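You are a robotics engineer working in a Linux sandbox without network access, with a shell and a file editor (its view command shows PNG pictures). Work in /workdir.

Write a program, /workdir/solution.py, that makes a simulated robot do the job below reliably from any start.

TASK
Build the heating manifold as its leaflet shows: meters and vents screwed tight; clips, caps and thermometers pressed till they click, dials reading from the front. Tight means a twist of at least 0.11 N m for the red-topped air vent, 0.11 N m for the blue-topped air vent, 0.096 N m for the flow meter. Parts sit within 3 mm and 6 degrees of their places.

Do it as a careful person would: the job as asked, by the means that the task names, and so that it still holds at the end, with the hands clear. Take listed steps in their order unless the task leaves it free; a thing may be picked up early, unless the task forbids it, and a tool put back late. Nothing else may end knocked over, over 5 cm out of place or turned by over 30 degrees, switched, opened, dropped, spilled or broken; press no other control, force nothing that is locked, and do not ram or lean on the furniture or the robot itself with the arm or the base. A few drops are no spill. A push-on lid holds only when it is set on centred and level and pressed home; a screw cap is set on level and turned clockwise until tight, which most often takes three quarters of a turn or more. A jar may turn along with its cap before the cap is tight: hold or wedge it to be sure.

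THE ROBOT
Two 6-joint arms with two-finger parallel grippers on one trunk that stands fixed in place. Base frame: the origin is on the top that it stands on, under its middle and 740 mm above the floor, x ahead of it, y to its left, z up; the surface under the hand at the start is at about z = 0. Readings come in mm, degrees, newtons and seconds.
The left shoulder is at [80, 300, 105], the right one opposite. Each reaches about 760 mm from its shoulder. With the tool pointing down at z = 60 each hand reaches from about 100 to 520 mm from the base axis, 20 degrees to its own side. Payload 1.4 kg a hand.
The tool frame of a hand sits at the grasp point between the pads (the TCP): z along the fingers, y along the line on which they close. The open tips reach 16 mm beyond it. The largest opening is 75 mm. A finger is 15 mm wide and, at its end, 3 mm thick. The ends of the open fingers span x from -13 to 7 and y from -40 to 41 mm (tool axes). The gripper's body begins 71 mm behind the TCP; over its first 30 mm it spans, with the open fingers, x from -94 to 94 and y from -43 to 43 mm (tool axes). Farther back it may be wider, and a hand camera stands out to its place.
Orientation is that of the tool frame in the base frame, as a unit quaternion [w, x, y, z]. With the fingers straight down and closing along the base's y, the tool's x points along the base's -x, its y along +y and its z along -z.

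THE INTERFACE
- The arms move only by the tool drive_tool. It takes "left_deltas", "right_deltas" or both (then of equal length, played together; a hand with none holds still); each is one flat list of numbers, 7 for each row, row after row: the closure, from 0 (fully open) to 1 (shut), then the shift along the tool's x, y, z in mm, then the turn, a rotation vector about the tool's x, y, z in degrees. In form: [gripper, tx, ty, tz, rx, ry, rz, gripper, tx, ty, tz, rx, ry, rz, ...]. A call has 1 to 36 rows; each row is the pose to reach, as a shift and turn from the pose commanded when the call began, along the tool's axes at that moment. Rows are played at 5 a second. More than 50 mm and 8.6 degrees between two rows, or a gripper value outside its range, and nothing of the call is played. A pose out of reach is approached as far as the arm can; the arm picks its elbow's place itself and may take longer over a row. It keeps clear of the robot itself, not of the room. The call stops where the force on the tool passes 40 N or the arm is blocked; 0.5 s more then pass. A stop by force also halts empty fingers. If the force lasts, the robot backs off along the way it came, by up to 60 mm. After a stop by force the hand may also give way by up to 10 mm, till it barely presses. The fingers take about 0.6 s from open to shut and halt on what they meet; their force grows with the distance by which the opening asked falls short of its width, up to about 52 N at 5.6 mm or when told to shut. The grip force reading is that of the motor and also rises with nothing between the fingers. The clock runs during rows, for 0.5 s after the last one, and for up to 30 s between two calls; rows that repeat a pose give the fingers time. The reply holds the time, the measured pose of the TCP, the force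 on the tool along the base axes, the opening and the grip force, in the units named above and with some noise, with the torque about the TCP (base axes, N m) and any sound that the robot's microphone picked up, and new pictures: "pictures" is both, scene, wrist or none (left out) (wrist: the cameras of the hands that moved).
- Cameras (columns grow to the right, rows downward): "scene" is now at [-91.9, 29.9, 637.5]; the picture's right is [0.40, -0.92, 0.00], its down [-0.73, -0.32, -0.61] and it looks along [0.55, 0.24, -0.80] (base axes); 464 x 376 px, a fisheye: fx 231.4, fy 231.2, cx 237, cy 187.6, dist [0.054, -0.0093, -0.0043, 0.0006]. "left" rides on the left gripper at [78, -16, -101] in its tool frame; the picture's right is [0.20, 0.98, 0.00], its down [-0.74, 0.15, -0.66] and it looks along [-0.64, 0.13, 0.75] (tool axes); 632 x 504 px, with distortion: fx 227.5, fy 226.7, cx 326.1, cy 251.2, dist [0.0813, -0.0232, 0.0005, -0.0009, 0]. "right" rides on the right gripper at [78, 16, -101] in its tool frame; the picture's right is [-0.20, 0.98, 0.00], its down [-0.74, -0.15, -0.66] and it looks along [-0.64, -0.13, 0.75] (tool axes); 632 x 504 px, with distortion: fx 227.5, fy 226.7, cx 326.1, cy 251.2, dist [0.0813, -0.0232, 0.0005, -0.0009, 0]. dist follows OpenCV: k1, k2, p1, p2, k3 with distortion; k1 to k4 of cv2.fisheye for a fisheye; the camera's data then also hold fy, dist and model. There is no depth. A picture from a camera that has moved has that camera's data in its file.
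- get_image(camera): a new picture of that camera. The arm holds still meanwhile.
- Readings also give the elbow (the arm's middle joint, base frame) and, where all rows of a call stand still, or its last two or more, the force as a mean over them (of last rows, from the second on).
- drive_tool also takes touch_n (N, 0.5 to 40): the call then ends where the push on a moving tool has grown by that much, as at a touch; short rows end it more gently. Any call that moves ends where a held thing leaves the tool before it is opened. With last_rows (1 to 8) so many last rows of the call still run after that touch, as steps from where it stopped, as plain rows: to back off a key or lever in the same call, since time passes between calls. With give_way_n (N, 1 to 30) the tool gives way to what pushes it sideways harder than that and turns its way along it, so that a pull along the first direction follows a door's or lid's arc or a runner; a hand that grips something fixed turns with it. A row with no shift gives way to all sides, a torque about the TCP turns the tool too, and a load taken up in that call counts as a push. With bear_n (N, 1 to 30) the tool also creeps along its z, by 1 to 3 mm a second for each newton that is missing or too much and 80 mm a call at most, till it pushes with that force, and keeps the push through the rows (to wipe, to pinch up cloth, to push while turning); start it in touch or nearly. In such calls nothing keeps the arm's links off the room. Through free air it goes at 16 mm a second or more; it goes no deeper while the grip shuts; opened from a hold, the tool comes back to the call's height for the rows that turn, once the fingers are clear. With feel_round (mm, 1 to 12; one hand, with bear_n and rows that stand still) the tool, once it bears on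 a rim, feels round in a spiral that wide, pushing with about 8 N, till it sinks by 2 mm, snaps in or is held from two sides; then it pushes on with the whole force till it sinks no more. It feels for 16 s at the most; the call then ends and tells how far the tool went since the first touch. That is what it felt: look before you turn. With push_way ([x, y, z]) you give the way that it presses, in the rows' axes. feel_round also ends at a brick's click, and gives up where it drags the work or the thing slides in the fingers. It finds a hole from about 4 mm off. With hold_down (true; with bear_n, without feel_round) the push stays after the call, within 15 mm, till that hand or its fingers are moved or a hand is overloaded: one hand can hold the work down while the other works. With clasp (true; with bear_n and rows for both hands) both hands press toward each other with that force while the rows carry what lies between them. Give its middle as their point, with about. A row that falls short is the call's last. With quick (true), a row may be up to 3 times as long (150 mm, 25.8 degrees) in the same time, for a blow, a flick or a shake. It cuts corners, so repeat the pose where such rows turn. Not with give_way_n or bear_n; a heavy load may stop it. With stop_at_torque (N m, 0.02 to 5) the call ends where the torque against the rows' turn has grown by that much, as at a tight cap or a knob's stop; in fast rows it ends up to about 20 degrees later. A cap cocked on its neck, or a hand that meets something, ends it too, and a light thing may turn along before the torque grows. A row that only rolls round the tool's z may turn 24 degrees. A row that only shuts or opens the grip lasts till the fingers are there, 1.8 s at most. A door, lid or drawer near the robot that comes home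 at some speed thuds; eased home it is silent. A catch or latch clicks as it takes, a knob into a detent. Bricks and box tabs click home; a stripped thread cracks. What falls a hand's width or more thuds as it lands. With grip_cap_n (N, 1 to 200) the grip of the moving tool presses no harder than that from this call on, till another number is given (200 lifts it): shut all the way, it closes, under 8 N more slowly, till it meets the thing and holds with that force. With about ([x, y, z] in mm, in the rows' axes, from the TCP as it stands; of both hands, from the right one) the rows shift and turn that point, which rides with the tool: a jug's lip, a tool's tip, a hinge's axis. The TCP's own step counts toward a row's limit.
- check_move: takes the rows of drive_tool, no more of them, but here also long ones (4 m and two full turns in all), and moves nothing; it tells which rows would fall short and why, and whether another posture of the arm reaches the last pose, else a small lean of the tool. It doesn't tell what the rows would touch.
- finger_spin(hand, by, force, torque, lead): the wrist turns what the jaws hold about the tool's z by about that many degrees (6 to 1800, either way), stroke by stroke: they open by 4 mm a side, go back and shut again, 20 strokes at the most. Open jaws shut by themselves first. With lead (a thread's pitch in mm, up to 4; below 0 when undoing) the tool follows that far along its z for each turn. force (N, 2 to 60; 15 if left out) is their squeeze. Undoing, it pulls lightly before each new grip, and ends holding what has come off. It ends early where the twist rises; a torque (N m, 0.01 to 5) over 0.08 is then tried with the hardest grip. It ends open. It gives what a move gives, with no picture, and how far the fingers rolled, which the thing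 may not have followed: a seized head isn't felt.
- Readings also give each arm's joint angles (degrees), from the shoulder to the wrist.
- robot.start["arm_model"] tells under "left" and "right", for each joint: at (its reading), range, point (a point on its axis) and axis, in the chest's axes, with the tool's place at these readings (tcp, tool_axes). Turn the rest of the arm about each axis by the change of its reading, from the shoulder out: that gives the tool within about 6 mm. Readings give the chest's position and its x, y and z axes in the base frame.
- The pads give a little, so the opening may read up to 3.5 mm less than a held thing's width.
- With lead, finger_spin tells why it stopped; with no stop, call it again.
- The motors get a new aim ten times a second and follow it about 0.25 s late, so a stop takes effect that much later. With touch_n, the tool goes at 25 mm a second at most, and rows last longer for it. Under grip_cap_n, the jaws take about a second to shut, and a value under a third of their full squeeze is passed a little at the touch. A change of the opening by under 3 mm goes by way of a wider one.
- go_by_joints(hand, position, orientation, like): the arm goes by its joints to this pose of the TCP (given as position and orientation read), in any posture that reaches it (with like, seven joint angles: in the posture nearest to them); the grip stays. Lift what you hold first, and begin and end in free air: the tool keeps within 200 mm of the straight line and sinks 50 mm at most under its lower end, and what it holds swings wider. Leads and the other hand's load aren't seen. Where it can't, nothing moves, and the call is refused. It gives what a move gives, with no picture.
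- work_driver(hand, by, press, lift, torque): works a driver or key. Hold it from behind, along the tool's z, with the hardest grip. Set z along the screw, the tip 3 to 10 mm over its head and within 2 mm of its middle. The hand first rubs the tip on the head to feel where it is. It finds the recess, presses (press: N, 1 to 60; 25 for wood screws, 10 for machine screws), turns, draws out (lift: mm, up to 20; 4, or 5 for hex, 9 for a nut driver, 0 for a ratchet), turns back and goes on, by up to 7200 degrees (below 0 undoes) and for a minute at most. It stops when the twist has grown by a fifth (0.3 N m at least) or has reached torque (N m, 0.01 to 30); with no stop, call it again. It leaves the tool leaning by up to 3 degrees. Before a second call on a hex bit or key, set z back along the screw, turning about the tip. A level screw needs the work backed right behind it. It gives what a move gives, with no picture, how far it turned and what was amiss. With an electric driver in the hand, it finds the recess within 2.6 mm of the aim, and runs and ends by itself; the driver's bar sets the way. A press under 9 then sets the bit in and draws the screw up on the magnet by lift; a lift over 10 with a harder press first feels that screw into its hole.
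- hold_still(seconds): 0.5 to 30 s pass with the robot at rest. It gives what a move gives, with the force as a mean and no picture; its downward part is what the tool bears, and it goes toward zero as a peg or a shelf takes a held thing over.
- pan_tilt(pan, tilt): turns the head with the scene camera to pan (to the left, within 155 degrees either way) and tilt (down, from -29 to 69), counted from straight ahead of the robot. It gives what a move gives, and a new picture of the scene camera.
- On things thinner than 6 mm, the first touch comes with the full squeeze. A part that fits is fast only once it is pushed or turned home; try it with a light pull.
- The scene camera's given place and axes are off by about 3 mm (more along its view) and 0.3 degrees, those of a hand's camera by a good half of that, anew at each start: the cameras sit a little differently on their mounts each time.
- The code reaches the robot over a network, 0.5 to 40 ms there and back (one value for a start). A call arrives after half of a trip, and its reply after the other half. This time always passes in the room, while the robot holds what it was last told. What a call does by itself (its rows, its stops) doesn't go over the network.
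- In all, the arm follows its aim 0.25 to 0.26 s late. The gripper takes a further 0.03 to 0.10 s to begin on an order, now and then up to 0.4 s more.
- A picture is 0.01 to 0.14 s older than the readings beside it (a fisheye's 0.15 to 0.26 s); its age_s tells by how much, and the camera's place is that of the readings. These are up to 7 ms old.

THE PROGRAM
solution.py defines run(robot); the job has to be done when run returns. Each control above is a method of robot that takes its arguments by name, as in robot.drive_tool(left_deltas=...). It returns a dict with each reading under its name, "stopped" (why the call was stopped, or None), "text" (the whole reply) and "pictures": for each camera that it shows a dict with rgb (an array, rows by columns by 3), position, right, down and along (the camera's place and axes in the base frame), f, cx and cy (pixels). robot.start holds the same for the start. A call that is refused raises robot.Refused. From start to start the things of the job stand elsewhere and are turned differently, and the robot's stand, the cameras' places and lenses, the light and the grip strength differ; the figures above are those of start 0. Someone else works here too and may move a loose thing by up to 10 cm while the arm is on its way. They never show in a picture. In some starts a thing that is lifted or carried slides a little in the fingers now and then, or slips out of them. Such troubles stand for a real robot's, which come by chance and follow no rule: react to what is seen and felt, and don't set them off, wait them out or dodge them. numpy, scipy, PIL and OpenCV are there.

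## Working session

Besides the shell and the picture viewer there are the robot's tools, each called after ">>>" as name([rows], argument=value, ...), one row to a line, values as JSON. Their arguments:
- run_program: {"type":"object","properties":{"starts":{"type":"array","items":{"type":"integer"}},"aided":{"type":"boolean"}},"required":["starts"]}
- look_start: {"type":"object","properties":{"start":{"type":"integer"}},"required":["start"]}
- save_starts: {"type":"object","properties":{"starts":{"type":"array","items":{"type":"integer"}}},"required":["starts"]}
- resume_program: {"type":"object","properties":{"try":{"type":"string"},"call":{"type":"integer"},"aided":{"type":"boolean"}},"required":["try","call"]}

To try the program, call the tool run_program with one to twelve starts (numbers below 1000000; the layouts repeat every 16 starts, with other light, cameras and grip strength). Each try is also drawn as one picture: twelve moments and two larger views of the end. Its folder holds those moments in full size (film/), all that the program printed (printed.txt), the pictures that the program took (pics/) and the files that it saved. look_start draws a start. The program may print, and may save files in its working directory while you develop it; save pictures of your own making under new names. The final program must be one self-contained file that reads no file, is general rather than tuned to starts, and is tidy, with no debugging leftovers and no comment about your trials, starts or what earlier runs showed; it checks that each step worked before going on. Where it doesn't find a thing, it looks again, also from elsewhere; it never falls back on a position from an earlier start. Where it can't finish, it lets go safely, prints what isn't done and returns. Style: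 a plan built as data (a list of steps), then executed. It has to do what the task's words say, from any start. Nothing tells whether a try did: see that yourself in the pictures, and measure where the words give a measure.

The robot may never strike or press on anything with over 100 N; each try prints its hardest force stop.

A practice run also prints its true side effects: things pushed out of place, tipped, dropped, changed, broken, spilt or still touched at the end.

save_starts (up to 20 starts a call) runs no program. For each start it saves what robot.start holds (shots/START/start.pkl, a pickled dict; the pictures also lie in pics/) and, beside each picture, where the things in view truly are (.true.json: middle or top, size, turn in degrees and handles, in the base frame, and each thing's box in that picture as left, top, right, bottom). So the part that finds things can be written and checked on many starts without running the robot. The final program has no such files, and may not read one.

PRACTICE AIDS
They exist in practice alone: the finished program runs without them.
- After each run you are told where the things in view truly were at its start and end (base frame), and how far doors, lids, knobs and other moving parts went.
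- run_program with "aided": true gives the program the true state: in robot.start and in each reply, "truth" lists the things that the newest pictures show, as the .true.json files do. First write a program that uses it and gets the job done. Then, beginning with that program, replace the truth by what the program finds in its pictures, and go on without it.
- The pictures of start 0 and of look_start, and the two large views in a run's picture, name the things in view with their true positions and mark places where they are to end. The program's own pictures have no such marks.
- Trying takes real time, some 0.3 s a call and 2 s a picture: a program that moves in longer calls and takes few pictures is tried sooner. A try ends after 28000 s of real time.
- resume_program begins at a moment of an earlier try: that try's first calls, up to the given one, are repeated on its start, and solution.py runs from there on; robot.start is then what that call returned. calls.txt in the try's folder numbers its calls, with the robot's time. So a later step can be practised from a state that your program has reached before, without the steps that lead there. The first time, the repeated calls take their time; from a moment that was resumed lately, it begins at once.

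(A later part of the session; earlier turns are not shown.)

```bash
cd /workdir && cat src/20_shapes.py src/30_models.py src/65_world.py
```

```text
# ---------------------------------------------------------------------------
# Shapes: convex solids and solids of revolution, their edges, and ray casting
# ---------------------------------------------------------------------------

TABLE, SLATE, WHITE, RED, BLUE, BLACK, WOOD, BARK, BRASS, STEEL, HAND = range(11)
COLOURS = np.array([[105, 130, 105], [75, 80, 85], [225, 225, 220], [200, 40, 35], [35, 80, 190],
                    [35, 35, 35], [215, 165, 105], [85, 60, 30], [140, 115, 55], [160, 160, 160],
                    [35, 35, 35]], float)


class Hull:
    """A convex solid."""

    def __init__(self, points, material, spacing=2.5):
        points = np.asarray(points, float)
        hull = ConvexHull(points)
        self.planes = hull.equations[np.unique(hull.equations.round(4), axis=0, return_index=True)[1]]
        self.material, self.corners = material, points
        self.centre = (points.min(0) + points.max(0)) / 2
        self.radius = norm(points - self.centre).max()
        edges = {}
        for i, others in enumerate(hull.neighbors):
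            for j in others[others > i]:
                if hull.equations[i, :3] @ hull.equations[j, :3] < 0.9995:
                    edges[tuple(np.intersect1d(hull.simplices[i], hull.simplices[j]))] = i, j
        rows = [np.zeros((0, 12))]
        for (a, b), (i, j) in sorted(edges.items()):
            along = points[b] - points[a]
            count = int(norm(along) / spacing - 0.0137)
            for k in range(count):
                rows.append(np.r_[points[a] + along * (k + 1) / (count + 1), unit(along) * spacing,
                                  hull.equations[i, :3], hull.equations[j, :3]][None])
        self.samples = np.vstack(rows)

    def edges(self, eye):
        """Points and steps along the edges, and which of them may show from the eye."""
        points, steps, first, second = np.split(self.samples, 4, axis=1)
        front = [((eye - points) * normal).sum(1) > 0 for normal in (first, second)]
        sharp = (first * second).sum(1) < 0.6
        return points, steps, (front[0] != front[1]) | (front[0] & sharp)

    def cast(self, eye, rays):
        slope = rays @ self.planes[:, :3].T
        depth = -(self.planes[:, :3] @ eye + self.planes[:, 3]) / np.where(slope == 0, 1e-12, slope)
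        enter = np.where(slope < 0, depth, -np.inf).max(1)
        leave = np.where(slope >= 0, depth, np.inf).min(1)
        return np.where((enter < leave) & (enter > 0), enter, np.inf), self.material


class Lathe:
    """A solid of revolution, from a profile of (radius, height, material of the stretch that follows)."""

    def __init__(self, profile, place=(0, 0, 0), axis=EZ):
        self.r, self.h, material = np.array(profile, float).T
        self.material = material[:-1].astype(int)
        self.frame = pose(place, swing(EZ, np.asarray(axis, float)))
        self.centre = apply(self.frame, EZ * (self.h.min() + self.h.max()) / 2)
        self.radius = np.hypot(self.r.max(), np.ptp(self.h) / 2)
        rims = []
        for r, h in zip(self.r, self.h):
            count = 4 * int(np.sqrt(r) * 2.13)
            for a in np.arange(count) * 2 * np.pi / max(count, 1):
                c, s = r * np.cos(a), r * np.sin(a)
                rims.append([c, s, h, -s * 2 * np.pi / count, c * 2 * np.pi / count, 0])
        self.rims = np.array(rims)
        self.corners = apply(self.frame, self.rims[::3, :3])
        flanks = []
        for i, rise in enumerate(np.diff(self.h)):
            count = int(rise / 1.83)
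            for k in range(count):
                t, slope = (k + 0.5) / count, (self.r[i + 1] - self.r[i]) / rise
                flanks += [[self.r[i] + slope * rise * t, self.h[i] + rise * t, slope, rise / count, side]
                           for side in (-1, 1)]
        self.flanks = np.array(flanks).reshape(-1, 5)

    def edges(self, eye):
        eye = apply(inv(self.frame), eye)
        r, h, slope, step, side = self.flanks.T
        cosine = (r + slope * (eye[2] - h)) / max(norm(eye[:2]), 1e-6)
        a = np.arctan2(eye[1], eye[0]) + side * np.arccos(np.clip(cosine, -1, 1))
        c, s = np.cos(a), np.sin(a)
        points = np.vstack([self.rims[:, :3], np.c_[r * c, r * s, h]])
        steps = np.vstack([self.rims[:, 3:], np.c_[slope * c, slope * s, np.ones(len(r))] * step[:, None]])
        shown = np.r_[np.ones(len(self.rims), bool), abs(cosine) < 1]
        return apply(self.frame, points), steps @ self.frame[:3, :3].T, shown

    def cast(self, eye, rays):
        eye, rays = apply(inv(self.frame), eye), rays @ self.frame[:3, :3]
        rise = np.diff(self.h)
        rise = np.where(abs(rise) < 0.01, 0.01, rise)
        slope = np.diff(self.r) / rise
        r0, dr = self.r[:-1] + slope * (eye[2] - self.h[:-1]), slope * rays[:, 2:]
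        a = (rays[:, :2] ** 2).sum(1)[:, None] - dr ** 2
        b = (rays[:, :2] @ eye[:2])[:, None] - r0 * dr
        square = b * b - a * (eye[:2] @ eye[:2] - r0 ** 2)
        best = np.full(a.shape, np.inf)
        for sign in (-1, 1):
            depth = (sign * np.sqrt(abs(square)) - b) / np.where(a == 0, 1e-12, a)
            t = (eye[2] + depth * rays[:, 2:] - self.h[:-1]) / rise
            best = np.where((square >= 0) & (t >= 0) & (t <= 1) & (depth > 0), np.minimum(best, depth), best)
        return best.min(1), self.material[best.argmin(1)]


def box(xs, ys, zs, material, spacing=2.5):
    return Hull(list(itertools.product(xs, ys, zs)), material, spacing)


def beam(xs, half, z, fillet, material):
    """A square beam along x with rounded long edges."""
    corners = [(a * (half - fillet + fillet * np.cos(t)), z + b * (half - fillet + fillet * np.sin(t)))
               for a in (-1, 1) for b in (-1, 1) for t in np.linspace(0, np.pi / 2, 4)]
    return Hull([(x, *corner) for x in xs for corner in corners], material, 3.5)


class Body:
    """A shape (a list of solids) at a pose."""

    def __init__(self, shape, frame, held=False):
        self.shape, self.pose, self.held = shape, frame, held

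    def corners(self):
        return np.vstack([solid.corners for solid in self.shape])

    def edges(self, eye):
        eye = apply(inv(self.pose), eye)
        points, steps, shown = map(np.concatenate, zip(*[solid.edges(eye) for solid in self.shape]))
        return apply(self.pose, points), steps @ self.pose[:3, :3].T, shown


def cast(bodies, eye, rays):
    """Depth, material and index of the body that each ray meets first; the table is the background."""
    depth = np.full(len(rays), np.inf)
    material, index = np.full(len(rays), TABLE), np.full(len(rays), -1)
    for i, body in enumerate(bodies):
        origin, local = apply(inv(body.pose), eye), rays @ body.pose[:3, :3]
        for solid in body.shape:
            way = solid.centre - origin
            near = np.flatnonzero(way @ way - (local @ way) ** 2 < solid.radius ** 2 + 1)
            if len(near):
                found, stuff = solid.cast(origin, local[near])
                closer = found < depth[near]
                near = near[closer]
                depth[near], index[near] = found[closer], i
                material[near] = np.broadcast_to(stuff, closer.shape)[closer]
    return depth, material, index


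# ---------------------------------------------------------------------------
# The kit and the hand, as shapes with their origin at the foot
# ---------------------------------------------------------------------------

PLATE_SIZE, PLATE_TOP, TRAY_TOP, DIAL_TOP = (190, 290), 7.8, 17.0, 33.0


def plate_shape():
    solids = [box((-95, 95), (-145, 145), (0, 7.8), SLATE, 5.1), box((-92.6, -79.4), (-55, 55), (7.8, 8), WHITE)]
    for y in (-85, 85):
        solids.append(box((-77.6, 77.6), (y - 13.8, y + 13.8), (7.8, 19.5), STEEL, 3.5))
    for x, colour in ((48, RED), (-48, BLUE)):
        solids.append(box((x - 12, x + 12), (108, 138), (7.8, 8), colour))
        for side in (-1, 1):
            solids.append(Lathe([(17.3, 7.8, WHITE), (17.3, 22.5, WHITE), (14, 20.5, WHITE), (14, 7.8, WHITE)],
                                (x, side * 50, 0)))
            solids.append(box((x - 16.6, x + 16.6), (side * 76.3, side * 93.7), (19.5, 30), BLACK))
            solids += [box((x + a * 16.8, x + a * 25.1), (side * 85 + b * 11.7, side * 85 + b * 13.8),
                           (19.5, 29.4), STEEL, 2) for a in (-1, 1) for b in (-1, 1)]
    return solids


def tray_shape(length, width, holes):
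    xs, ys = (-length / 2, length / 2), (-width / 2, width / 2)
    solids = [box(xs, ys, (TRAY_TOP - 0.1, TRAY_TOP), WOOD, 6.1), box(xs, ys, (0, TRAY_TOP - 0.1), BARK, 6.1)]
    return solids + [Lathe([(r, TRAY_TOP + 0.05, BARK), (0, TRAY_TOP + 0.05, BARK)], (x, y, 0))
                     for x, y, r in holes]


def tube(outer, inner, low, high, x, floor=51.1):
    return Lathe([(outer, low, BRASS), (outer, high, BRASS), (inner, high, BRASS), (inner, floor, BRASS),
                  (0, floor, BRASS)], (x, 0, 0))


def bar_shape(colour):
    solids = [beam((-104.5, 104.5), 16, 35, 2.5, STEEL), beam((-136.4, -105), 16, 35, 2.5, BRASS),
              beam((105, 136.4), 16, 35, 2.5, BRASS), beam((-139, -136.4), 16, 35, 2.5, colour),
              Lathe([(16.7, 139, colour), (16.7, 147.5, colour), (0, 147.5, colour)], (0, 0, 35), -EX),
              Lathe([(12.5, 136.4, BRASS), (12.5, 144.7, BRASS), (0, 144.7, BRASS)], (0, 0, 35), EX),
              box((-55, 55), (-16.2, -15), (28, 42), colour), tube(8.6, 6, 51, 74, -121), tube(10.3, 7.3, 51, 61, 121)]
    for x in (-50, 0, 50):
        solids.append(Lathe([(0, 0, BRASS), (11, 0, BRASS), (11, 19, BRASS)], (x, 0, 0)))
        if colour == RED:
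            solids.append(tube(12, 8.3, 51, 61, x))
        else:
            solids += [Lathe([(16, 51, BRASS), (16, 57, BRASS), (12.6, 57, BRASS)], (x, 0, 0)), tube(12.6, 9, 57, 66, x)]
    return solids


def clip_shape():
    bridge = [(x, side * y, z) for x in (-9, 9) for side in (-1, 1) for y, z in ((22.4, 44.7), (19.2, 49.8))]
    return [Hull(bridge, BLACK)] + [box((-9, 9), (side * 17.8, side * 22.4), (0, 44.7), BLACK) for side in (-1, 1)]


def vent_shape(colour):
    return [Lathe([(0, 0, BRASS), (5.5, 0, BRASS), (5.5, 8, BRASS), (9.4, 8, BRASS), (9.4, 14.6, BRASS),
                   (13.9, 17.6, BRASS), (13.9, 48, BRASS), (12.3, 49.2, colour), (12.3, 51.7, colour),
                   (4.4, 51.7, colour), (4.4, 58.7, colour), (0, 58.7, colour)])]


def dial_shape(colour):
    return [Lathe([(0, 0, BRASS), (4.5, 0, BRASS), (4.5, 21, colour), (19.9, 21, colour), (19.9, DIAL_TOP, colour),
                   (17.5, DIAL_TOP, WHITE), (0, DIAL_TOP, WHITE)])]


METER_SHAPE = [Lathe([(0, 0, BRASS), (6.7, 0, BRASS), (6.7, 7.8, BRASS), (9.8, 7.8, BRASS), (9.8, 14.4, RED),
                      (10.8, 14.4, RED), (10.8, 27.5, RED), (6.6, 27.5, WHITE), (6.6, 54.6, WHITE), (5.5, 57.1, WHITE),
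                      (0, 57.1, WHITE)])]
INSERT_SHAPE = [Lathe([(0, 0, BRASS), (7.6, 0, BRASS), (7.6, 10.9, BRASS), (9.2, 10.9, BRASS), (9.2, 22.3, BRASS),
                       (4, 22.3, STEEL), (1.7, 23, STEEL), (1.7, 28.4, STEEL), (0, 28.4, STEEL)])]
CAP_SHAPE = [Lathe([(0, 0, BLUE), (16, 0, BLUE), (16, 24.9, BLUE), (13.6, 29.7, BLUE), (0, 29.7, BLUE)])]

# Holes in the trays: x, y and radius.
BAR_HOLES = [(x, y, 12.5) for x in (-50, 0, 50) for y in (0, 80)] + [(x, -78, 5.5) for x in (-50, 50)]
PART_HOLES = [(x, y, 8.4) for x in (-30, 35) for y in (93, 31, -31)] + [(x, -93, 6.5) for x in (35, 102)]
PLATE_SHAPE = plate_shape()
TRAYS = [((300, 230), BAR_HOLES), ((280, 250), PART_HOLES)]

# A finger by its sections: z, the x of its back edge, and the y of its inner and outer face.
FINGER = np.array([(16, -4, 0, 2.8), (-15, -31, 0.3, 8), (-38, -52, 1.6, 16), (-62, -94, 3, 24), (-75, -94, 3, 24)])
FINGER_FRONT = 6.7


def finger_shape(side):
    corners = [[(x, side * y, z) for x in (back, FINGER_FRONT) for y in (inner, outer)]
               for z, back, inner, outer in FINGER]
    return [Hull(a + b, HAND) for a, b in zip(corners, corners[1:])]


FINGER_SHAPES = {side: finger_shape(side) for side in (-1, 1)}
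PALM_SHAPE = [box((-94, 8), (-45, 45), (-105, -70), HAND), Lathe([(32, -200, HAND), (32, -105, HAND)], (-44, 0, 0))]


# ---------------------------------------------------------------------------
# What is where, and how much room there is around it
# ---------------------------------------------------------------------------

PLANAR = np.eye(6)[:, [0, 1, 5]]
CELL, CORNER, CELLS = 2.0, np.array([-240.0, -900.0]), (560, 930)
GRID = np.stack(np.meshgrid(*[np.arange(n) * CELL + c for n, c in zip(CELLS, CORNER)], indexing="ij"), -1)
NEARBY = (abs(GRID - (350, 0)) < (350, 600)).all(-1)
MARGINS = np.array([1, 2, 4, 6, 9, 13, 18, 24])


def level_pose(x, y, z, yaw):
    return pose((x, y, z), rot(EZ * yaw))


def cells_of(points):
    cells = np.clip(np.rint((points[..., :2] - CORNER) / CELL).astype(int), 0, np.array(CELLS) - 1)
    return cells[..., 0], cells[..., 1]


class Thing(Body):
    """A part, the plate or a tray. One that serves as a landmark has its place in the estimate."""

    def __init__(self, shape, frame, kind=None, holes=()):
        super().__init__(shape, frame)
        self.kind, self.holes = kind, holes
        self.index, self.fitted, self.read, self.relief = None, False, False, (None, None)

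    @property
    def middle(self):
        return apply(self.pose, self.kind.middle)

    @property
    def upright(self):
        return self.pose[2, 2] > 0.95

    @property
    def spun(self):
        """Whether its outline stays the same as it turns about the vertical."""
        return (self.kind.round or self.kind in DIALS) and abs(self.pose[2, 2]) > 0.95

    def place(self):
        return np.r_[self.pose[:2, 3], heading(self.pose[:, 0])]

    def tops(self):
        """The cells that it covers and its height over them."""
        if self.relief[0] is None or abs(apply(self.relief[0], np.eye(3) * 150) - apply(self.pose, np.eye(3) * 150)).max() > 0.5:
            outline = self.edges(EZ * 1e4)[0]
            xs, ys = [np.arange(cell.min(), cell.max() + 1) for cell in cells_of(outline)]
            grid = np.stack(np.meshgrid(xs, ys, indexing="ij"), -1).reshape(-1, 2)
            eye = np.r_[outline.mean(0)[:2], 1e5]
            rays = unit(np.c_[grid * CELL + CORNER, np.zeros(len(grid))] - eye)
            depth = cast([self], eye, rays)[0]
            hit = np.isfinite(depth)
            self.relief = self.pose, (grid[hit, 0], grid[hit, 1], eye[2] + depth[hit] * rays[hit, 2])
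        return self.relief[1]


class Room:
    """A map of heights, swollen by each of the margins."""

    def __init__(self, heights):
        self.heights = heights
        layers = []
        for margin in MARGINS:
            kernel = cv2.getStructuringElement(cv2.MORPH_ELLIPSE, (2 * int(margin / CELL) + 1,) * 2)
            layers.append(cv2.dilate(heights, kernel) + np.float32(margin))
        self.layers = np.stack(layers, -1)

    def around(self, points):
        """The margin that each point keeps."""
        return np.r_[0, MARGINS][(points[..., 2:] > self.layers[cells_of(points)]).sum(-1)]


class World:
    """The things on the table."""

    def __init__(self):
        self.estimate = Estimate()
        self.plate, self.trays, self.parts, self.searching = None, [], [], True
        self.clutter = np.float32(np.where(GRID[..., 0] > 500, 400, 0))
        self.misses, self.lost, self.last_seen = [], set(), None
        self.table, self.bare, self.field = np.zeros((3, *CELLS), bool)

    @property
    def things(self):
        return [thing for thing in [self.plate, *self.trays, *self.parts] if thing and not thing.held]

    def missing(self):
        return [kind for kind in KINDS if sum(part.kind is kind for part in self.parts) < kind.count]

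    def lose(self, part, in_vain=False):
        """Forgets where a part is."""
        self.parts.remove(part)
        self.lost.add(part.kind)
        self.last_seen = part.middle
        self.misses += [part] * in_vain

    def askew(self, kind):
        """Whether such a part may lie across other things, as a bar that has fallen."""
        return kind in BARS and kind in self.lost

    def missed(self, part):
        """How often such a part was gone for in vain at this place."""
        near = [miss for miss in self.misses if miss.kind is part.kind and norm(miss.middle - part.middle) < 20]
        return sum(part.kind in BARS or miss.upright == part.upright and norm(miss.middle - part.middle) < 8 for miss in near)

    def hidden(self, part, eye):
        """Whether another thing stands between the eye and a part."""
        depth = cast([thing for thing in self.things if thing is not part], eye, unit(part.middle - eye)[None])[0]
        return depth[0] < norm(part.middle - eye) - part.kind.radius

    def room(self, without=()):
        """The room for the arms. During a search, a part may stand anywhere."""
        return Room(np.maximum(self.heights(without), np.float32(70 * self.searching)))

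    def heights(self, without=(), clutter=True):
        heights = self.clutter * clutter
        for thing in self.things:
            if thing not in without:
                x, y, z = thing.tops()
                heights[x, y] = np.maximum(heights[x, y], z)
        return heights

    def mark(self, thing, spread):
        """Makes a landmark of a thing, known to within this spread of x, y and yaw."""
        if thing.index is None:
            thing.index = self.estimate.add(thing.place(), spread)
        self.estimate.reset(thing.index, thing.place(), spread)

    def sync(self):
        for thing in self.things:
            if thing.index is not None:
                x, y, yaw = self.estimate.mean[thing.index]
                thing.pose = level_pose(x, y, thing.pose[2, 3], yaw)

    def locate(self, picture, camera, hand=()):
        """Lays the landmarks on the picture, and learns from that where they and the camera are.
        Tells whether the picture agrees with them."""
        estimate = self.estimate
        marks = [thing for thing in self.things if thing.index is not None]
        others = [thing for thing in self.things if thing.index is None] + list(hand)
        picture.pose = camera.camera_pose()

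        def jacobian():
            return np.vstack([camera.camera_jacobian()] + [np.eye(len(estimate.mean))[m.index] for m in marks])

        cov = jacobian() @ estimate.cov @ jacobian().T * 2 + 1e-6 * np.eye(6 + 3 * len(marks))
        bounds = [0, *range(6, len(cov) + 1, 3)]
        roots = [np.linalg.cholesky(cov[a:b, a:b]) for a, b in zip(bounds, bounds[1:])]
        state, gained, support, weight = fit(picture, marks, others, roots[0], [PLANAR @ r for r in roots[1:]])
        good = support @ weight > max(25, 0.3 * weight.sum())
        if good:
            root = block_diag(*roots)
            beyond = root @ (np.linalg.solve(gained + 1e-4 * np.eye(len(state)), gained @ state + state) - state)
            eye, places = picture.pose, [m.place() for m in marks]

            def measure():
                errors = [wrap(place - estimate.mean[m.index]) for place, m in zip(places, marks)]
                return jacobian(), np.concatenate([twist_to(camera.camera_pose(), eye), *errors]) + beyond

            estimate.update(measure, np.linalg.inv(root).T @ gained @ np.linalg.inv(root) / 4)
        self.sync()
        picture.pose = camera.camera_pose()
        return good or weight.sum() < 80

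    def measure(self, picture, part, spread, hand):
        """Fits a part to the picture within a spread, and tells how well its edges were met."""
        others = [thing for thing in self.things if thing is not part] + hand
        support = fit(picture, [part], others, None, [spread])[2][0]
        if part.kind in DIALS and part.upright and angle_between(picture.pose[:3, 3] - part.middle, EZ) < 65:
            spin = dial_spin(picture, part)
            if spin is not None:
                part.pose, part.read = part.pose @ about_z(spin), True
        return support

    def sight(self, picture, part, spread, hand):
        """The same for a part that rests on something, which is level unless the picture tells otherwise."""
        turning = 0 if part.spun else spread * 40 / part.kind.radius
        fits = [(self.measure(picture, part, PLANAR * [spread, spread, turning], hand), part.pose)]
        for scale in (1, 3) if self.askew(part.kind) else ():
            axes = np.array([part.pose[:3, 0], unit(np.cross(EZ, part.pose[:3, 0])), EZ])
            free = np.c_[np.eye(6, 3) * [2, 2, 3], screws(part.middle, axes, part.pose[:3, 3]) * [3, 1.3, 0.5]]
            fits.append((self.measure(picture, part, free * scale, hand) - 0.015 * scale, part.pose))
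        support, part.pose = max(fits, key=lambda one: one[0])
        return support
```

```bash
cd /workdir && cat src/70_finding.py src/45_view.py; cat dev/rc1.py dev/drop2.py
```

```text
# ---------------------------------------------------------------------------
# Finding the plate, the trays, the clutter and the parts
# ---------------------------------------------------------------------------


def from_above(view, layer, z):
    """A layer of a view's pixels laid on the cells at this height, and which of the cells it shows."""
    points = np.dstack([GRID[::2, ::2], np.full(GRID[::2, ::2].shape[:2], z)])
    pixels = view.picture.project(points)
    rays = unit(points - view.eye)
    shown = view.picture.inside(pixels) & (rays[..., 2] < -0.35) & (rays @ view.picture.pose[:3, 2] > 0.4)
    pixels = pixels.astype(np.float32)
    shown &= cv2.remap(np.uint8(view.masked), pixels, None, cv2.INTER_NEAREST) == 0
    maps = [cv2.remap(np.float32(layer), pixels, None, cv2.INTER_LINEAR) * shown, np.float32(shown)]
    return [cv2.warpAffine(m, np.eye(2, 3) * 2, CELLS[::-1]) for m in maps]


def find_board(views, material, size, z, allowed):
    """The pose of a rectangle of this material on the table, with its middle in an allowed cell."""
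    evidence = sum(from_above(view, np.clip(view.likes[material] - view.likes[TABLE], -SURE, SURE), z)[0]
                   for view in views)
    local = np.stack(np.mgrid[-110:111, -110:111], -1) * CELL
    best = -np.inf, None
    for yaw in np.arange(-36, 37, 1.5):
        beyond = (abs(local @ rot(EZ * yaw)[:2, :2]) - np.array(size) / 2).max(-1)
        kernel = np.float32(np.where(beyond > 0, -1.0 * (beyond < 16), np.where(beyond > -16, 1, 0.3)))
        scores = np.where(allowed, cv2.filter2D(evidence, -1, kernel), -np.inf)
        cell = np.unravel_index(scores.argmax(), CELLS)
        best = max(best, (scores[cell], level_pose(*GRID[cell], 0, yaw)), key=lambda found: found[0])
    return best[1]


def find_kit(world, views):
    """Finds the plate ahead of the robot, the bars' tray on its left and the small parts' tray on its right."""
    x, y = GRID.transpose(2, 0, 1)
    ahead = (x > 140) & (x < 560)
    world.plate = Thing(PLATE_SHAPE, find_board(views, SLATE, PLATE_SIZE, PLATE_TOP, ahead & (abs(y) < 450)))
    for side, (size, holes) in zip((1, -1), TRAYS):
        beside = ahead & (abs(y - world.plate.pose[1, 3] - side * 340) < 120)
        frame = find_board(views, WOOD, size, TRAY_TOP, beside)
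        world.trays.append(Thing(tray_shape(*size, holes), frame, holes=holes))
    for thing in world.things:
        world.mark(thing, [8, 8, 2.5])


def disc(radius):
    return cv2.getStructuringElement(cv2.MORPH_ELLIPSE, (2 * int(radius / CELL) + 1,) * 2)


def map_clutter(world, views):
    """Whatever is neither bare table nor the kit, nor as small as a part, is kept clear of."""
    for view in views:
        layer = cv2.medianBlur(np.uint8(view.likes[TABLE] > view.likes[1:].max(0)), 5)
        table, shown = np.array(from_above(view, layer, 0)) > 0.5
        if view.picture.fisheye or (table & world.table).sum() > max(0.5 * (shown & world.table).sum(), 1500):
            world.table |= table
    world.bare |= world.table | (cv2.dilate(np.uint8(world.heights(clutter=False) > 0), disc(6)) > 0)
    bare = cv2.morphologyEx(np.uint8(world.bare), cv2.MORPH_OPEN, disc(4))
    _, patches, sizes, _ = cv2.connectedComponentsWithStats(1 - cv2.morphologyEx(bare, cv2.MORPH_CLOSE, disc(22)))
    bare = (patches == 0) | (sizes[patches, cv2.CC_STAT_AREA] * CELL ** 2 < 6000)
    x, y = apply(inv(world.plate.pose), np.dstack([GRID, np.zeros(CELLS)]))[..., :2].transpose(2, 0, 1)
    heap = np.minimum(50 + 1.5 * CELL * cv2.distanceTransform(np.uint8(~bare), cv2.DIST_L2, 3), 100)
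    leaflet = 3 * (x - np.maximum.accumulate(np.where(bare, x, 0))) * (x > 100) * (abs(y) < 290)
    wall = 400 * (GRID[..., 0] > np.percentile(GRID[bare][:, 0], 99))
    world.clutter = np.float32(np.max([heap, np.minimum(leaflet, 400), wall], 0) * ~bare)
    for place, radius, height in (((0, 0), 55, 600), ((60, 300), 60, 160), ((60, -300), 60, 160)):
        world.clutter[norm(GRID - place) < radius] = height
    islands = cv2.connectedComponents(cv2.morphologyEx(np.uint8(world.clutter > 0), cv2.MORPH_OPEN, disc(50)))[1]
    world.field = ~np.isin(islands, islands[0, 0]) & (world.clutter <= 100)


def poses_of(kind):
    """The ways in which a part may rest, each at some turns about the vertical."""
    yaws = np.arange(0, 180 if kind is CLIP else 360, min(30, 900 / kind.radius))
    return [about_z(yaw) @ rest for rest in kind.rests for yaw in ([0] if Thing((), rest, kind).spun else yaws)]


def lattice(reach, step):
    line = np.arange(-reach, reach + 0.01, step)
    return np.array([(x, y, 0) for x in line for y in line])


COARSE, MEDIUM, FINE = lattice(21, 3), lattice(10, 2), lattice(3, 1)


@dataclass(eq=False)
class Guess:
    """A part that may rest at this level, and how much of the views it would explain."""

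    gain: float = -np.inf
    part: Thing = None
    level: float = 0.0
    support: float = 0.0
    merit: float = 0.0


def best_of(guesses):
    return max(guesses, key=lambda guess: guess.gain, default=Guess())


def redness(vent, views):
    """How much better these views show a vent with a red top than with a blue one."""
    red, blue = [sum(view.gains(Thing(kind.shape, vent.pose, kind))[0, 0] for view in views) for kind in VENTS]
    return red - blue


class Search:
    """Explains the odd patches in some views by parts that rest on the table, the trays or the plate."""

    def __init__(self, world):
        self.world, self.views, self.fresh, self.doubtful, self.demand = world, [], [], [], 1.0
        self.holes = np.array([apply(tray.pose, (x, y, 0)) for tray in world.trays for x, y, _ in tray.holes])
        self.ground = np.zeros(CELLS)

    def add(self, views):
        """Takes in new views and looks in them for the parts that are missing: plain ones first, then doubtful ones."""
        world = self.world
        self.ground = np.where(world.field, 0.0, -1.0)
        for board, top in [(world.plate, PLATE_TOP)] + [(tray, TRAY_TOP) for tray in world.trays]:
            self.ground[board.tops()[:2]] = top
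        for view in views:
            view.reset(world.things, cv2.erode(np.uint8(world.field), disc(4)) > 0)
        self.views, self.fresh = self.views + views, views
        sunk = [Guess(0, Thing(INSERT.shape, pose(hole + EZ * (TRAY_TOP - INSERT.sink)), INSERT), TRAY_TOP - INSERT.sink)
                for hole in self.holes]
        for among in (BARS, KINDS[2:]):
            for material in (RED, BLUE, BLACK, BRASS):
                for view, pixel in itertools.islice(self.signs(material), 30):
                    kinds = [kind for kind in self.wanted() if kind in among and material in kind.signs]
                    if not kinds:
                        break
                    self.judge([guess for kind in kinds for guess in self.explain(view, pixel, material, kind)], 0.25)
            again = [guess for guess in self.doubtful + sunk if guess.part.kind in among]
            self.doubtful = [guess for guess in self.doubtful if guess.part.kind not in among]
            for guess in sorted(again, key=lambda guess: -guess.merit):
                if guess.part.kind in self.wanted():
                    self.judge([self.polish(guess, self.clearest(guess.part))])

    def wanted(self):
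        """The kinds to look for. A lying vent may hide its top, so of two loose ones either may be the red one."""
        missing = self.world.missing()
        either = set(VENTS) & set(missing) and not any(part.fitted for part in self.world.parts if part.kind in VENTS)
        return [kind for kind in KINDS if kind in missing or kind in VENTS and either]

    def signs(self, material):
        """Odd patches in the fresh views, the largest first, and no more than three for one place."""
        patches = [(radius, view, pixel) for view in self.fresh for pixel, radius in zip(*view.patches(material))]
        rays = []
        for radius, view, pixel in sorted(patches, key=lambda patch: -patch[0]):
            ray = np.vstack([view.picture.on_level(pixel, z) for z in range(10, 71, 6)])
            plausible = 1.5 < radius / view.scale(ray[3]) < 25 and view.odd(material, *pixel)
            if plausible and sum(norm(ray - other).min() < 9 for other in rays) < 3:
                rays.append(ray)
                yield view, pixel

    def clearest(self, part):
        """The views that show a part from nearest by."""
        points = apply(part.pose, part.kind.middle + np.outer((-110, 0, 110) if part.kind in BARS else 0, EX))
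        scales = [sum(map(view.shows, points)) for view in self.views]
        return [self.views[i] for i in np.argsort(scales)[:-5:-1] if scales[i]]

    def shifted(self, part, level, views, shifts):
        """The best of some shifts of a part, among those at which something bears it at this level."""
        places = (part.pose[:3, 3] if part.upright else part.middle) + shifts
        if self.world.askew(part.kind):
            shifts = shifts[self.ground[cells_of(places)] >= 0]
        elif level in (0, PLATE_TOP, TRAY_TOP):
            shifts = shifts[self.ground[cells_of(places)] == level]
        else:
            shifts = shifts[norm((places[:, None] - self.holes)[..., :2]).min(1) < 2.5]
        if not len(shifts) or not views:
            return Guess()
        gains = sum(view.gains(part, shifts)[0] for view in views) * (0.9 + 0.1 * part.pose[2, 2])
        return Guess(gains.max(), Thing(part.shape, moved(part.pose, shifts[gains.argmax()]), part.kind), level)

    def explain(self, view, pixel, material, kind):
        """The best guesses at a part of this kind whose sign is at this pixel."""
        tries = {}
        for frame in poses_of(kind):
            sign = apply(frame, kind.signs[material])
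            for level in {0, PLATE_TOP, TRAY_TOP, TRAY_TOP - kind.sink * (frame[2, 2] > 0.95)}:
                part = Thing(kind.shape, moved(frame, view.picture.on_level(pixel, level + sign[2])[0] - sign), kind)
                guess = self.shifted(part, level, [view], COARSE)
                facing = frame[:2, 0] > 0 if kind in BARS else [abs(frame[2, 2]) < 0.95 and frame[0, 2] > 0]
                ways = (level, *frame[2, :3].round(), *facing)
                tries[ways] = best_of([guess, tries.get(ways, Guess())])
        tries = sorted((guess for guess in tries.values() if guess.gain > 0), key=lambda guess: -guess.gain)
        tries = tries[:4] + [guess for guess in tries[4:] if guess.part.upright][:2]
        views = self.clearest(tries[0].part) if tries else []
        return [self.polish(guess, self.clearest(guess.part) if kind in BARS else views) for guess in tries]

    def polish(self, guess, views):
        best = self.shifted(guess.part, guess.level, views, MEDIUM)
        for step in (1, 0.4, 0) if best.part and not best.part.spun else (0,) * bool(best.part):
            part = best.part
            for yaw in np.unique([-step, step]) * min(12, 400 / part.kind.radius):
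                frame = pose(part.middle) @ about_z(yaw) @ pose(-part.middle) @ part.pose
                best = best_of([best, self.shifted(Thing(part.shape, frame, part.kind), best.level, views, FINE)])
        return best

    def overlap(self, part, others):
        """The share of a part that would reach into other parts."""
        x, y, _ = part.tops()
        taken = np.zeros(CELLS, bool)
        for other in others:
            taken[other.tops()[:2]] = True
        return taken[x, y].sum() / max(len(x), 1)

    def assess(self, guess):
        """Rates a guess by how far its colours and, from near enough, its outline are confirmed."""
        part, views = guess.part, self.clearest(guess.part)
        gains = np.array([view.gains(part)[:, 0] for view in views] + [(0, 30)])
        share = gains[:, 0].sum() / gains[:, 1].sum()
        if share < 0.22 or self.overlap(part, self.world.parts) > 0.25:
            return
        fits = [(0, part.pose)]
        for i in np.argsort(-gains[:-1, 1])[:2]:
            if views[i].scale(part.middle) > 0.45:
                part.pose = fits[0][1]
                fits.append((self.world.sight(views[i].picture, part, 1.5, views[i].robot), part.pose))
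        guess.support, part.pose = max(fits, key=lambda one: one[0])
        if guess.support > 0.2 or len(fits) == 1:
            guess.merit = max(share + guess.support - 0.22 * self.world.missed(part), 0.1)
        trace("offer", part, (self.demand, share), guess.support)

    def judge(self, guesses, extra=0.0):
        """Takes the best of some guesses into the world, or keeps it as doubtful. A part most likely stands upright."""
        best = best_of(guesses)
        guesses = [guess for guess in guesses if guess.gain > max(0.6 * best.gain, 0)]
        upright = best_of([guess for guess in guesses if guess.part.upright and guess.part.kind is best.part.kind])
        guesses = [guess for guess in dict.fromkeys([best, upright]) if guess.gain > 0]
        for guess in guesses:
            self.assess(guess)
        bonus = 1 if not guesses or self.world.askew(best.part.kind) else 1.15
        best = max(guesses, key=lambda guess: guess.merit * (bonus if guess is upright else 1), default=best)
        if best.support > 0.38 * self.demand and best.merit > self.demand + extra:
            self.accept(best.part)
        elif best.merit:
            rivals = [old for old in self.doubtful if norm(best.part.middle - old.part.middle) < 10]
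            self.doubtful = [old for old in self.doubtful if old not in rivals]
            self.doubtful.append(max([best, *rivals], key=lambda one: one.merit))

    def accept(self, part):
        """Adds a part to the world, in place of any that were mistaken for pieces of it."""
        world = self.world
        for other in world.parts[:]:
            if part.kind in BARS and not world.askew(part.kind) and self.overlap(other, [part]) > 0.15:
                world.parts.remove(other)
                self.fresh = self.views
        world.parts.append(part)
        vents = [vent for vent in world.parts if vent.kind in VENTS and not vent.fitted]
        if part in vents and len(vents) == 2:
            for vent, kind in zip(sorted(vents, key=lambda vent: -redness(vent, self.clearest(vent))), VENTS):
                vent.kind, vent.shape = kind, kind.shape
        for view in self.views:
            view.draw(part)

    def interest(self, overview):
        """How much a closer look is worth at each cell: where the overview is odd or blind, and at doubtful parts."""
        odd = cv2.medianBlur(np.uint8((overview.best - overview.expected > 20) & ~overview.taken), 3)
        odd, shown = from_above(overview, odd, 12)
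        interest = cv2.dilate(odd, disc(10)) + 0.1 * (1.1 - shown)
        for guess in self.doubtful:
            interest += 3 * (norm(GRID - guess.part.middle[:2]) < 16)
        return interest * (self.ground >= 0) * (GRID[..., 0] > 0)


# ---------------------------------------------------------------------------
# Telling materials by their colour
# ---------------------------------------------------------------------------

# The shades of each material as a mixture of Gaussians over log brightness, log red/green and log blue/green,
# all relative to the table: weight, mean and the lower triangle of the covariance's root, in hundredths.
SHADES = [
    (TABLE, 95, 0, 0, 0, 19, -1, 2, 1, 0, 3), (TABLE, 5, -45, 2, 0, 24, 0, 3, 0, -1, 3),
    (SLATE, 95, -25, 6, 19, 23, 0, 3, 1, -1, 3), (SLATE, 5, -86, 7, 12, 32, 0, 6, 1, 0, 5),
    (WHITE, 54, 8, 15, 9, 51, -2, 3, 2, -2, 4), (WHITE, 46, 44, 15, 10, 31, -7, 6, 7, -4, 6),
    (RED, 64, -91, 131, -22, 37, -9, 20, 8, 4, 11), (RED, 36, -22, 121, 3, 27, -12, 18, 3, -2, 3),
    (BLUE, 52, -8, -42, 78, 22, 5, 15, -6, -8, 7), (BLUE, 48, -82, -19, 74, 26, -4, 18, 2, -11, 6),
    (BLACK, 45, -45, 16, 14, 23, -1, 2, 1, -1, 2), (BLACK, 44, -121, 27, -3, 38, -1, 7, 1, -8, 6),
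    (BLACK, 11, -147, 45, -35, 27, -2, 8, 0, -12, 10),
    (WOOD, 86, 28, 32, -24, 20, -3, 6, 3, -5, 5), (WOOD, 14, -28, 39, -27, 37, -1, 4, 0, -3, 6),
    (BARK, 54, -98, 36, -29, 26, 0, 6, -1, -4, 5), (BARK, 46, -85, 42, -33, 32, -4, 5, 8, -9, 10),
    (BRASS, 47, -22, 29, -30, 41, -6, 7, 13, -8, 9), (BRASS, 31, -82, 13, -31, 31, 1, 6, -7, 3, 15),
    (BRASS, 22, -61, 54, -59, 27, -4, 6, 4, -3, 10),
    (STEEL, 66, 34, 13, 13, 29, -2, 4, 2, -3, 3), (STEEL, 34, -58, 18, 4, 44, 6, 8, -8, -10, 5)]
SURE = 25


def likelihoods(picture, near):
    """For each material, each pixel's log likelihood in tenths. The table, the greenest near thing, sets the balance."""
    logs = np.log(picture.smooth + 8)
    shade = np.stack([logs.mean(-1), logs[..., 0] - logs[..., 1], logs[..., 2] - logs[..., 1]], -1)
    sample = shade[near]
    green = -sample[:, 1] - 0.6 * np.maximum(sample[:, 2], -0.4) - (sample[:, 2] > 0.3)
    shade -= np.median(sample[green > np.percentile(green, 90) - 0.08], 0)
    density = np.full((len(COLOURS), *shade.shape[:2]), 0.03, np.float32)
    for material, weight, *numbers in SHADES:
        root = np.zeros((3, 3), np.float32)
        root[np.tril_indices(3)] = np.array(numbers[3:]) / 100
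        white = (shade - np.float32(numbers[:3]) / 100) @ np.linalg.inv(root).T
        distance = np.minimum(np.einsum("...i,...i", white, white), 60)
        density[material] += np.exp(-distance / 2) * np.float32(weight / 1575 / np.linalg.det(root))
    return np.rint(10 * np.log(density)).astype(np.int8)


class View:
    """A located picture beside a drawing of what is known to be in it. Its colours are balanced on the table's cells."""

    def __init__(self, picture, robot, table):
        self.picture, self.robot = picture, robot
        hidden = np.uint8(picture.rgb.max(-1) < 4)
        for body in robot:
            u, v = self.covered(body, 2)[0].T
            hidden[v, u] = 1
        self.masked = cv2.dilate(hidden, np.ones((7, 7))) > 0
        samples = [self.onto(cells) & ~self.masked for cells in (table, NEARBY)]
        self.likes = likelihoods(picture, next((near for near in samples if near.mean() > 0.02), ~self.masked))
        self.best = self.likes.max(0)
        self.reset([], np.ones(CELLS, bool))

    @property
    def eye(self):
        return self.picture.pose[:3, 3]

    def scale(self, point):
        """Pixels for each mm at a point."""
        return self.picture.focal[0] / norm(point - self.eye)

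    def covered(self, body, stride=None):
        """The pixels that a body covers, its depth and material there, and the area that each stands for."""
        outline = self.picture.project(apply(body.pose, body.corners()))
        low = np.clip(outline.min(0) - 4, 0, self.picture.size).astype(int)
        high = np.clip(outline.max(0) + 5, 0, self.picture.size).astype(int)
        stride = stride or max(1, int(np.sqrt((high - low).prod() / (300 + 60 * len(body.shape)))))
        pixels = np.mgrid[low[0]:high[0]:stride, low[1]:high[1]:stride].reshape(2, -1).T
        depth, material, _ = cast([body], self.eye, self.picture.rays(pixels) if len(pixels) else np.zeros((0, 3)))
        hit = np.isfinite(depth)
        return pixels[hit], depth[hit], material[hit], stride ** 2

    def shows(self, point):
        """The scale at which a point shows; zero if it is hidden or out of the picture."""
        pixel = self.picture.project(point)
        if not self.picture.inside(pixel, 8) or (point - self.eye) @ self.picture.pose[:3, 2] < 0:
            return 0
        u, v = pixel.astype(int)
        return self.scale(point) * (not self.masked[v, u] and self.depth[v, u] > norm(point - self.eye) - 25)

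    def draw(self, body, stride=1):
        pixels, depth, material, _ = self.covered(body, stride)
        nearer = depth < self.depth[pixels[:, 1], pixels[:, 0]]
        u, v = pixels[nearer].T
        self.depth[v, u], self.expected[v, u] = depth[nearer], self.likes[material[nearer], v, u]
        self.taken[v, u] = ~np.isin(material[nearer], (SLATE, WOOD, BARK))

    def onto(self, cells):
        """Which pixels look onto these cells of the table."""
        rays = self.picture.rays(np.mgrid[2:self.picture.size[0]:4, 2:self.picture.size[1]:4].T)
        ground = self.eye + rays * self.eye[2] / np.maximum(-rays[:, 2:], 1e-3)
        return cells[cells_of(ground)].reshape(self.picture.size[::-1] // 4).repeat(4, 0).repeat(4, 1)

    def reset(self, bodies, field):
        """Draws the known things afresh. Where a pixel looks beyond the field, nothing in it counts as new."""
        self.expected = np.where(self.onto(field), self.likes[TABLE], self.best)
        self.depth, self.taken = np.full(self.best.shape, np.inf, np.float32), np.zeros(self.best.shape, bool)
        for body in bodies:
            self.draw(body)

    def gains(self, part, shifts=np.zeros((1, 3))):
        """For each shift of a part: how much better it explains the picture, and how much of it would show."""
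        pixels, depth, material, area = self.covered(part)
        places = part.middle + shifts
        offsets = np.rint(self.picture.project(places) - self.picture.project(part.middle)).astype(int)
        farther = norm(places - self.eye) - norm(part.middle - self.eye)
        u, v = pixels[:, 0] + offsets[:, :1], pixels[:, 1] + offsets[:, 1:]
        shown = (u >= 0) & (v >= 0) & (u < self.picture.size[0]) & (v < self.picture.size[1])
        u, v = u * shown, v * shown
        shown &= ~self.masked[v, u] & (depth + farther[:, None] < self.depth[v, u] + 3)
        gain = np.clip(self.likes[material, v, u] - self.expected[v, u], -SURE, SURE)
        return np.stack([(gain * shown).sum(1) / SURE, shown.sum(1)]) * area / self.scale(part.middle)

    def odd(self, material, u=slice(None), v=slice(None)):
        """Whether pixels show this material where bare ground was expected."""
        like = self.likes[material, v, u]
        return (like - self.expected[v, u] > 12) & (like > self.best[v, u] - 20) & ~(self.masked | self.taken)[v, u]

    def patches(self, material):
        """The middles of the odd patches of a material, and their radii in pixels."""
        odd = cv2.medianBlur(np.uint8(self.odd(material)), 3)
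        radius = cv2.GaussianBlur(cv2.distanceTransform(odd, cv2.DIST_L2, 3), (0, 0), 1)
        v, u = np.nonzero((radius > 0.9) & (radius == cv2.dilate(radius, np.ones((11, 11)))))
        return np.c_[u, v], radius[v, u]


# The ink on a thermometer's face: radius, angle and weight of the hub, the needle, the numerals and the unit.
DIAL_INK = np.array([(0, 0, 1.5), *[(r, 157.5, 1) for r in (3, 5.5, 8, 10.5, 13)],
                     (9.7, 225, 0.6), (9.7, 90, 1), (9.7, 22.5, 1), (9.7, -45, 1), (10.3, 272, 1.5)])


def dial_spin(picture, dial):
    """By how much a thermometer's face is turned from the pose it is thought to have; None if it is not legible."""
    face = np.dstack([*(np.mgrid[-80:81, -80:81] / 4), np.full((161, 161), DIAL_TOP)])
    light = np.float32(np.log(picture.colours(picture.project(apply(dial.pose, face))).mean(-1) + 8))
    brush = cv2.getStructuringElement(cv2.MORPH_ELLIPSE, (17, 17))
    ink = cv2.morphologyEx(cv2.GaussianBlur(light, (0, 0), 1.5), cv2.MORPH_BLACKHAT, brush)
    ink = cv2.GaussianBlur(np.sqrt(ink + 1e-3), (0, 0), 2.5)
    ink -= np.median(ink[30:130, 30:130])
    spins = np.arange(-180, 180, 0.5)
    radius, angle, weight = DIAL_INK.T
    angles = (angle + spins[:, None]) * RAD
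    marks = np.dstack([np.cos(angles), np.sin(angles)]) * radius[:, None] * 4 + 80
    scores = np.max([cv2.remap(ink, np.float32(marks + shift)[..., ::-1].copy(), None, cv2.INTER_LINEAR) @ weight
                     for shift in itertools.product(range(-4, 5), repeat=2)], 0)
    spin = spins[scores.argmax()]
    return spin if scores.max() > 1.22 * scores[abs(wrap(spins - spin)) > 20].max() else None
from pl import *
import time
KS={id(k.shape):k for k in KINDS}
def alts(p,B,O):
    k=KS[id(B[0].shape)];part=Thing(k.shape,B[0].pose,k)
    O=[b for b in O if not (b.shape is k.shape and norm(b.pose[:3,3]-part.pose[:3,3])<1)]
    def sight(sp):
        turning = 0 if part.spun else sp*40/k.radius
        return fit(p,[part],O,None,[PLANAR*[sp,sp,turning]])[2][0]
    p0=part.pose;s0=sight(1.5);ground=apply(p0,k.hull)[:,2].min();pix=p.project(part.middle);out=[]
    V=View(p,[b for b in O if b.held]);V.reset([b for b in O if not b.held],np.ones(CELLS,bool))
    def share():
        g=V.gains(part)[:,0];return g[0]/(g[1]+1e-6)
    sh0=share()
    for fr in poses_of(k):
        m=apply(fr,k.middle);part.pose=moved(fr,p.on_level(pix,max(ground,0)+m[2])[0]-m)
        s=sight(3);same=(norm(part.pose[:3,2]-p0[:3,2])<.3 and (k.round or abs(part.pose[:3,0]@p0[:3,0])>.95))
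        out.append((s,share(),same,part.upright))
    return k,p0[2,2]>.95,s0,sh0,out
for d in sys.argv[1:]:
  for f in sorted(glob.glob('/workdir/runs/%s/trace.txt'%d)):
    first=False
    for l in open(f):
        w=l.split()
        if len(w)>1 and w[1]=='==': first='bar' not in l and 'thermo' not in l
        if len(w)>1 and w[1]=='spot' and first:
            first=False
            if float(w[2])>.53: continue
            sf=f[:-9]+'snaps/%04d_spot.pkl'%int(w[0])
            if not os.path.exists(sf): continue
            t=time.time();k,up,s0,sh0,out=alts(*loadsnap(sf))
            o=max([x for x in out if not x[2]],key=lambda x:x[0]);o2=max([x for x in out if not x[2]],key=lambda x:x[0]+x[1]/2)
            print(f.split('/')[-2],w[0],k.name,'up' if up else 'ly','%.2f/%.2f | other %.2f/%.2f %s | %.2f/%.2f %s  %.1fs'%(s0,sh0,o[0],o[1],'up' if o[3] else 'ly',o2[0],o2[1],'up' if o2[3] else 'ly',time.time()-t),flush=True)
# dev only: lets small parts fall on purpose, skips the tightening, goes on after failures
_rng=np.random.default_rng(start_number());_state={'drop':None}
_KEY={'clip':'clip','meter':'meter','insert':'insert','cap':'cap','vent':'vent','thermometer':'thermo'}
def _tell(self,kind,place):
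    key=_KEY[kind.name.split()[-1]];T=TAP[0];self.overview()
    if 'G' not in T.__dict__: true_error(self,self.world.parts[0],np.eye(4))
    c=[(apply(T.G,t['centre']).round(),t.get('tilt')) for t in T.last_truth if key in t['name']]
    trace('DROPPED',kind.name,place.round(),sorted(c,key=lambda x:norm(x[0][:2]-place[:2]))[:2])
_pick=Handler.pick
def _droppick(self,transfer):
    _pick(self,transfer);arm=transfer.arm
    if _state['drop']=='lift':
        _state['drop']=None;arm.open_to(arm.width+8);arm.open_to(0)
        _state['fell']=(arm.held.kind,arm.pose[:3,3]);self.check_hold(arm)
Handler.pick=_droppick
_travel=Scout.travel
def _droptravel(self,arm,goal,then=None):
    if arm.held and _state['drop']=='way':
        _state['drop']=None
        path=arm.paced(free_way(arm,self.world.room(),arm.model.angles_for(goal))[0])
        k=int(_rng.integers(1,max(2,min(8,len(path)//2))));aims=arm.led(path[:k+2])
        arm.send(aims[:k]);arm.opening=arm.width+10;arm.send(aims[k:]);arm.open_to(0)
        _state['fell']=(arm.held.kind,arm.pose[:3,3])
        raise Trouble('dropped')
    _travel(self,arm,goal,then)
Scout.travel=_droptravel
_rec=Fitter.recover
def _recover(self,step):
    _rec(self,step)
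    if _state.get('fell'): _tell(self,*_state.pop('fell'))
Fitter.recover=_recover
Fitter.tighten=lambda self,step:None
_co2=Fitter.carry_out
def _carry2(self,step):
    _state['drop']=None if step.kind in BARS or _rng.random()<_SKIP.get(step.kind,0) else 'lift' if _rng.random()<.7 else 'way'
    try: _co2(self,step)
    except Trouble as t:
        trace('FAILED',step,t)
        if step.kind in BARS: raise
        for arm in self.arms:
            if not arm.parked: self.clear(arm)
        for kind in self.world.missing(): kind.count-=1
Fitter.carry_out=_carry2
_SKIP={CLIP:.4,METER:.3,INSERT:.2,CAP:.3}
ATTEMPTS=7
```

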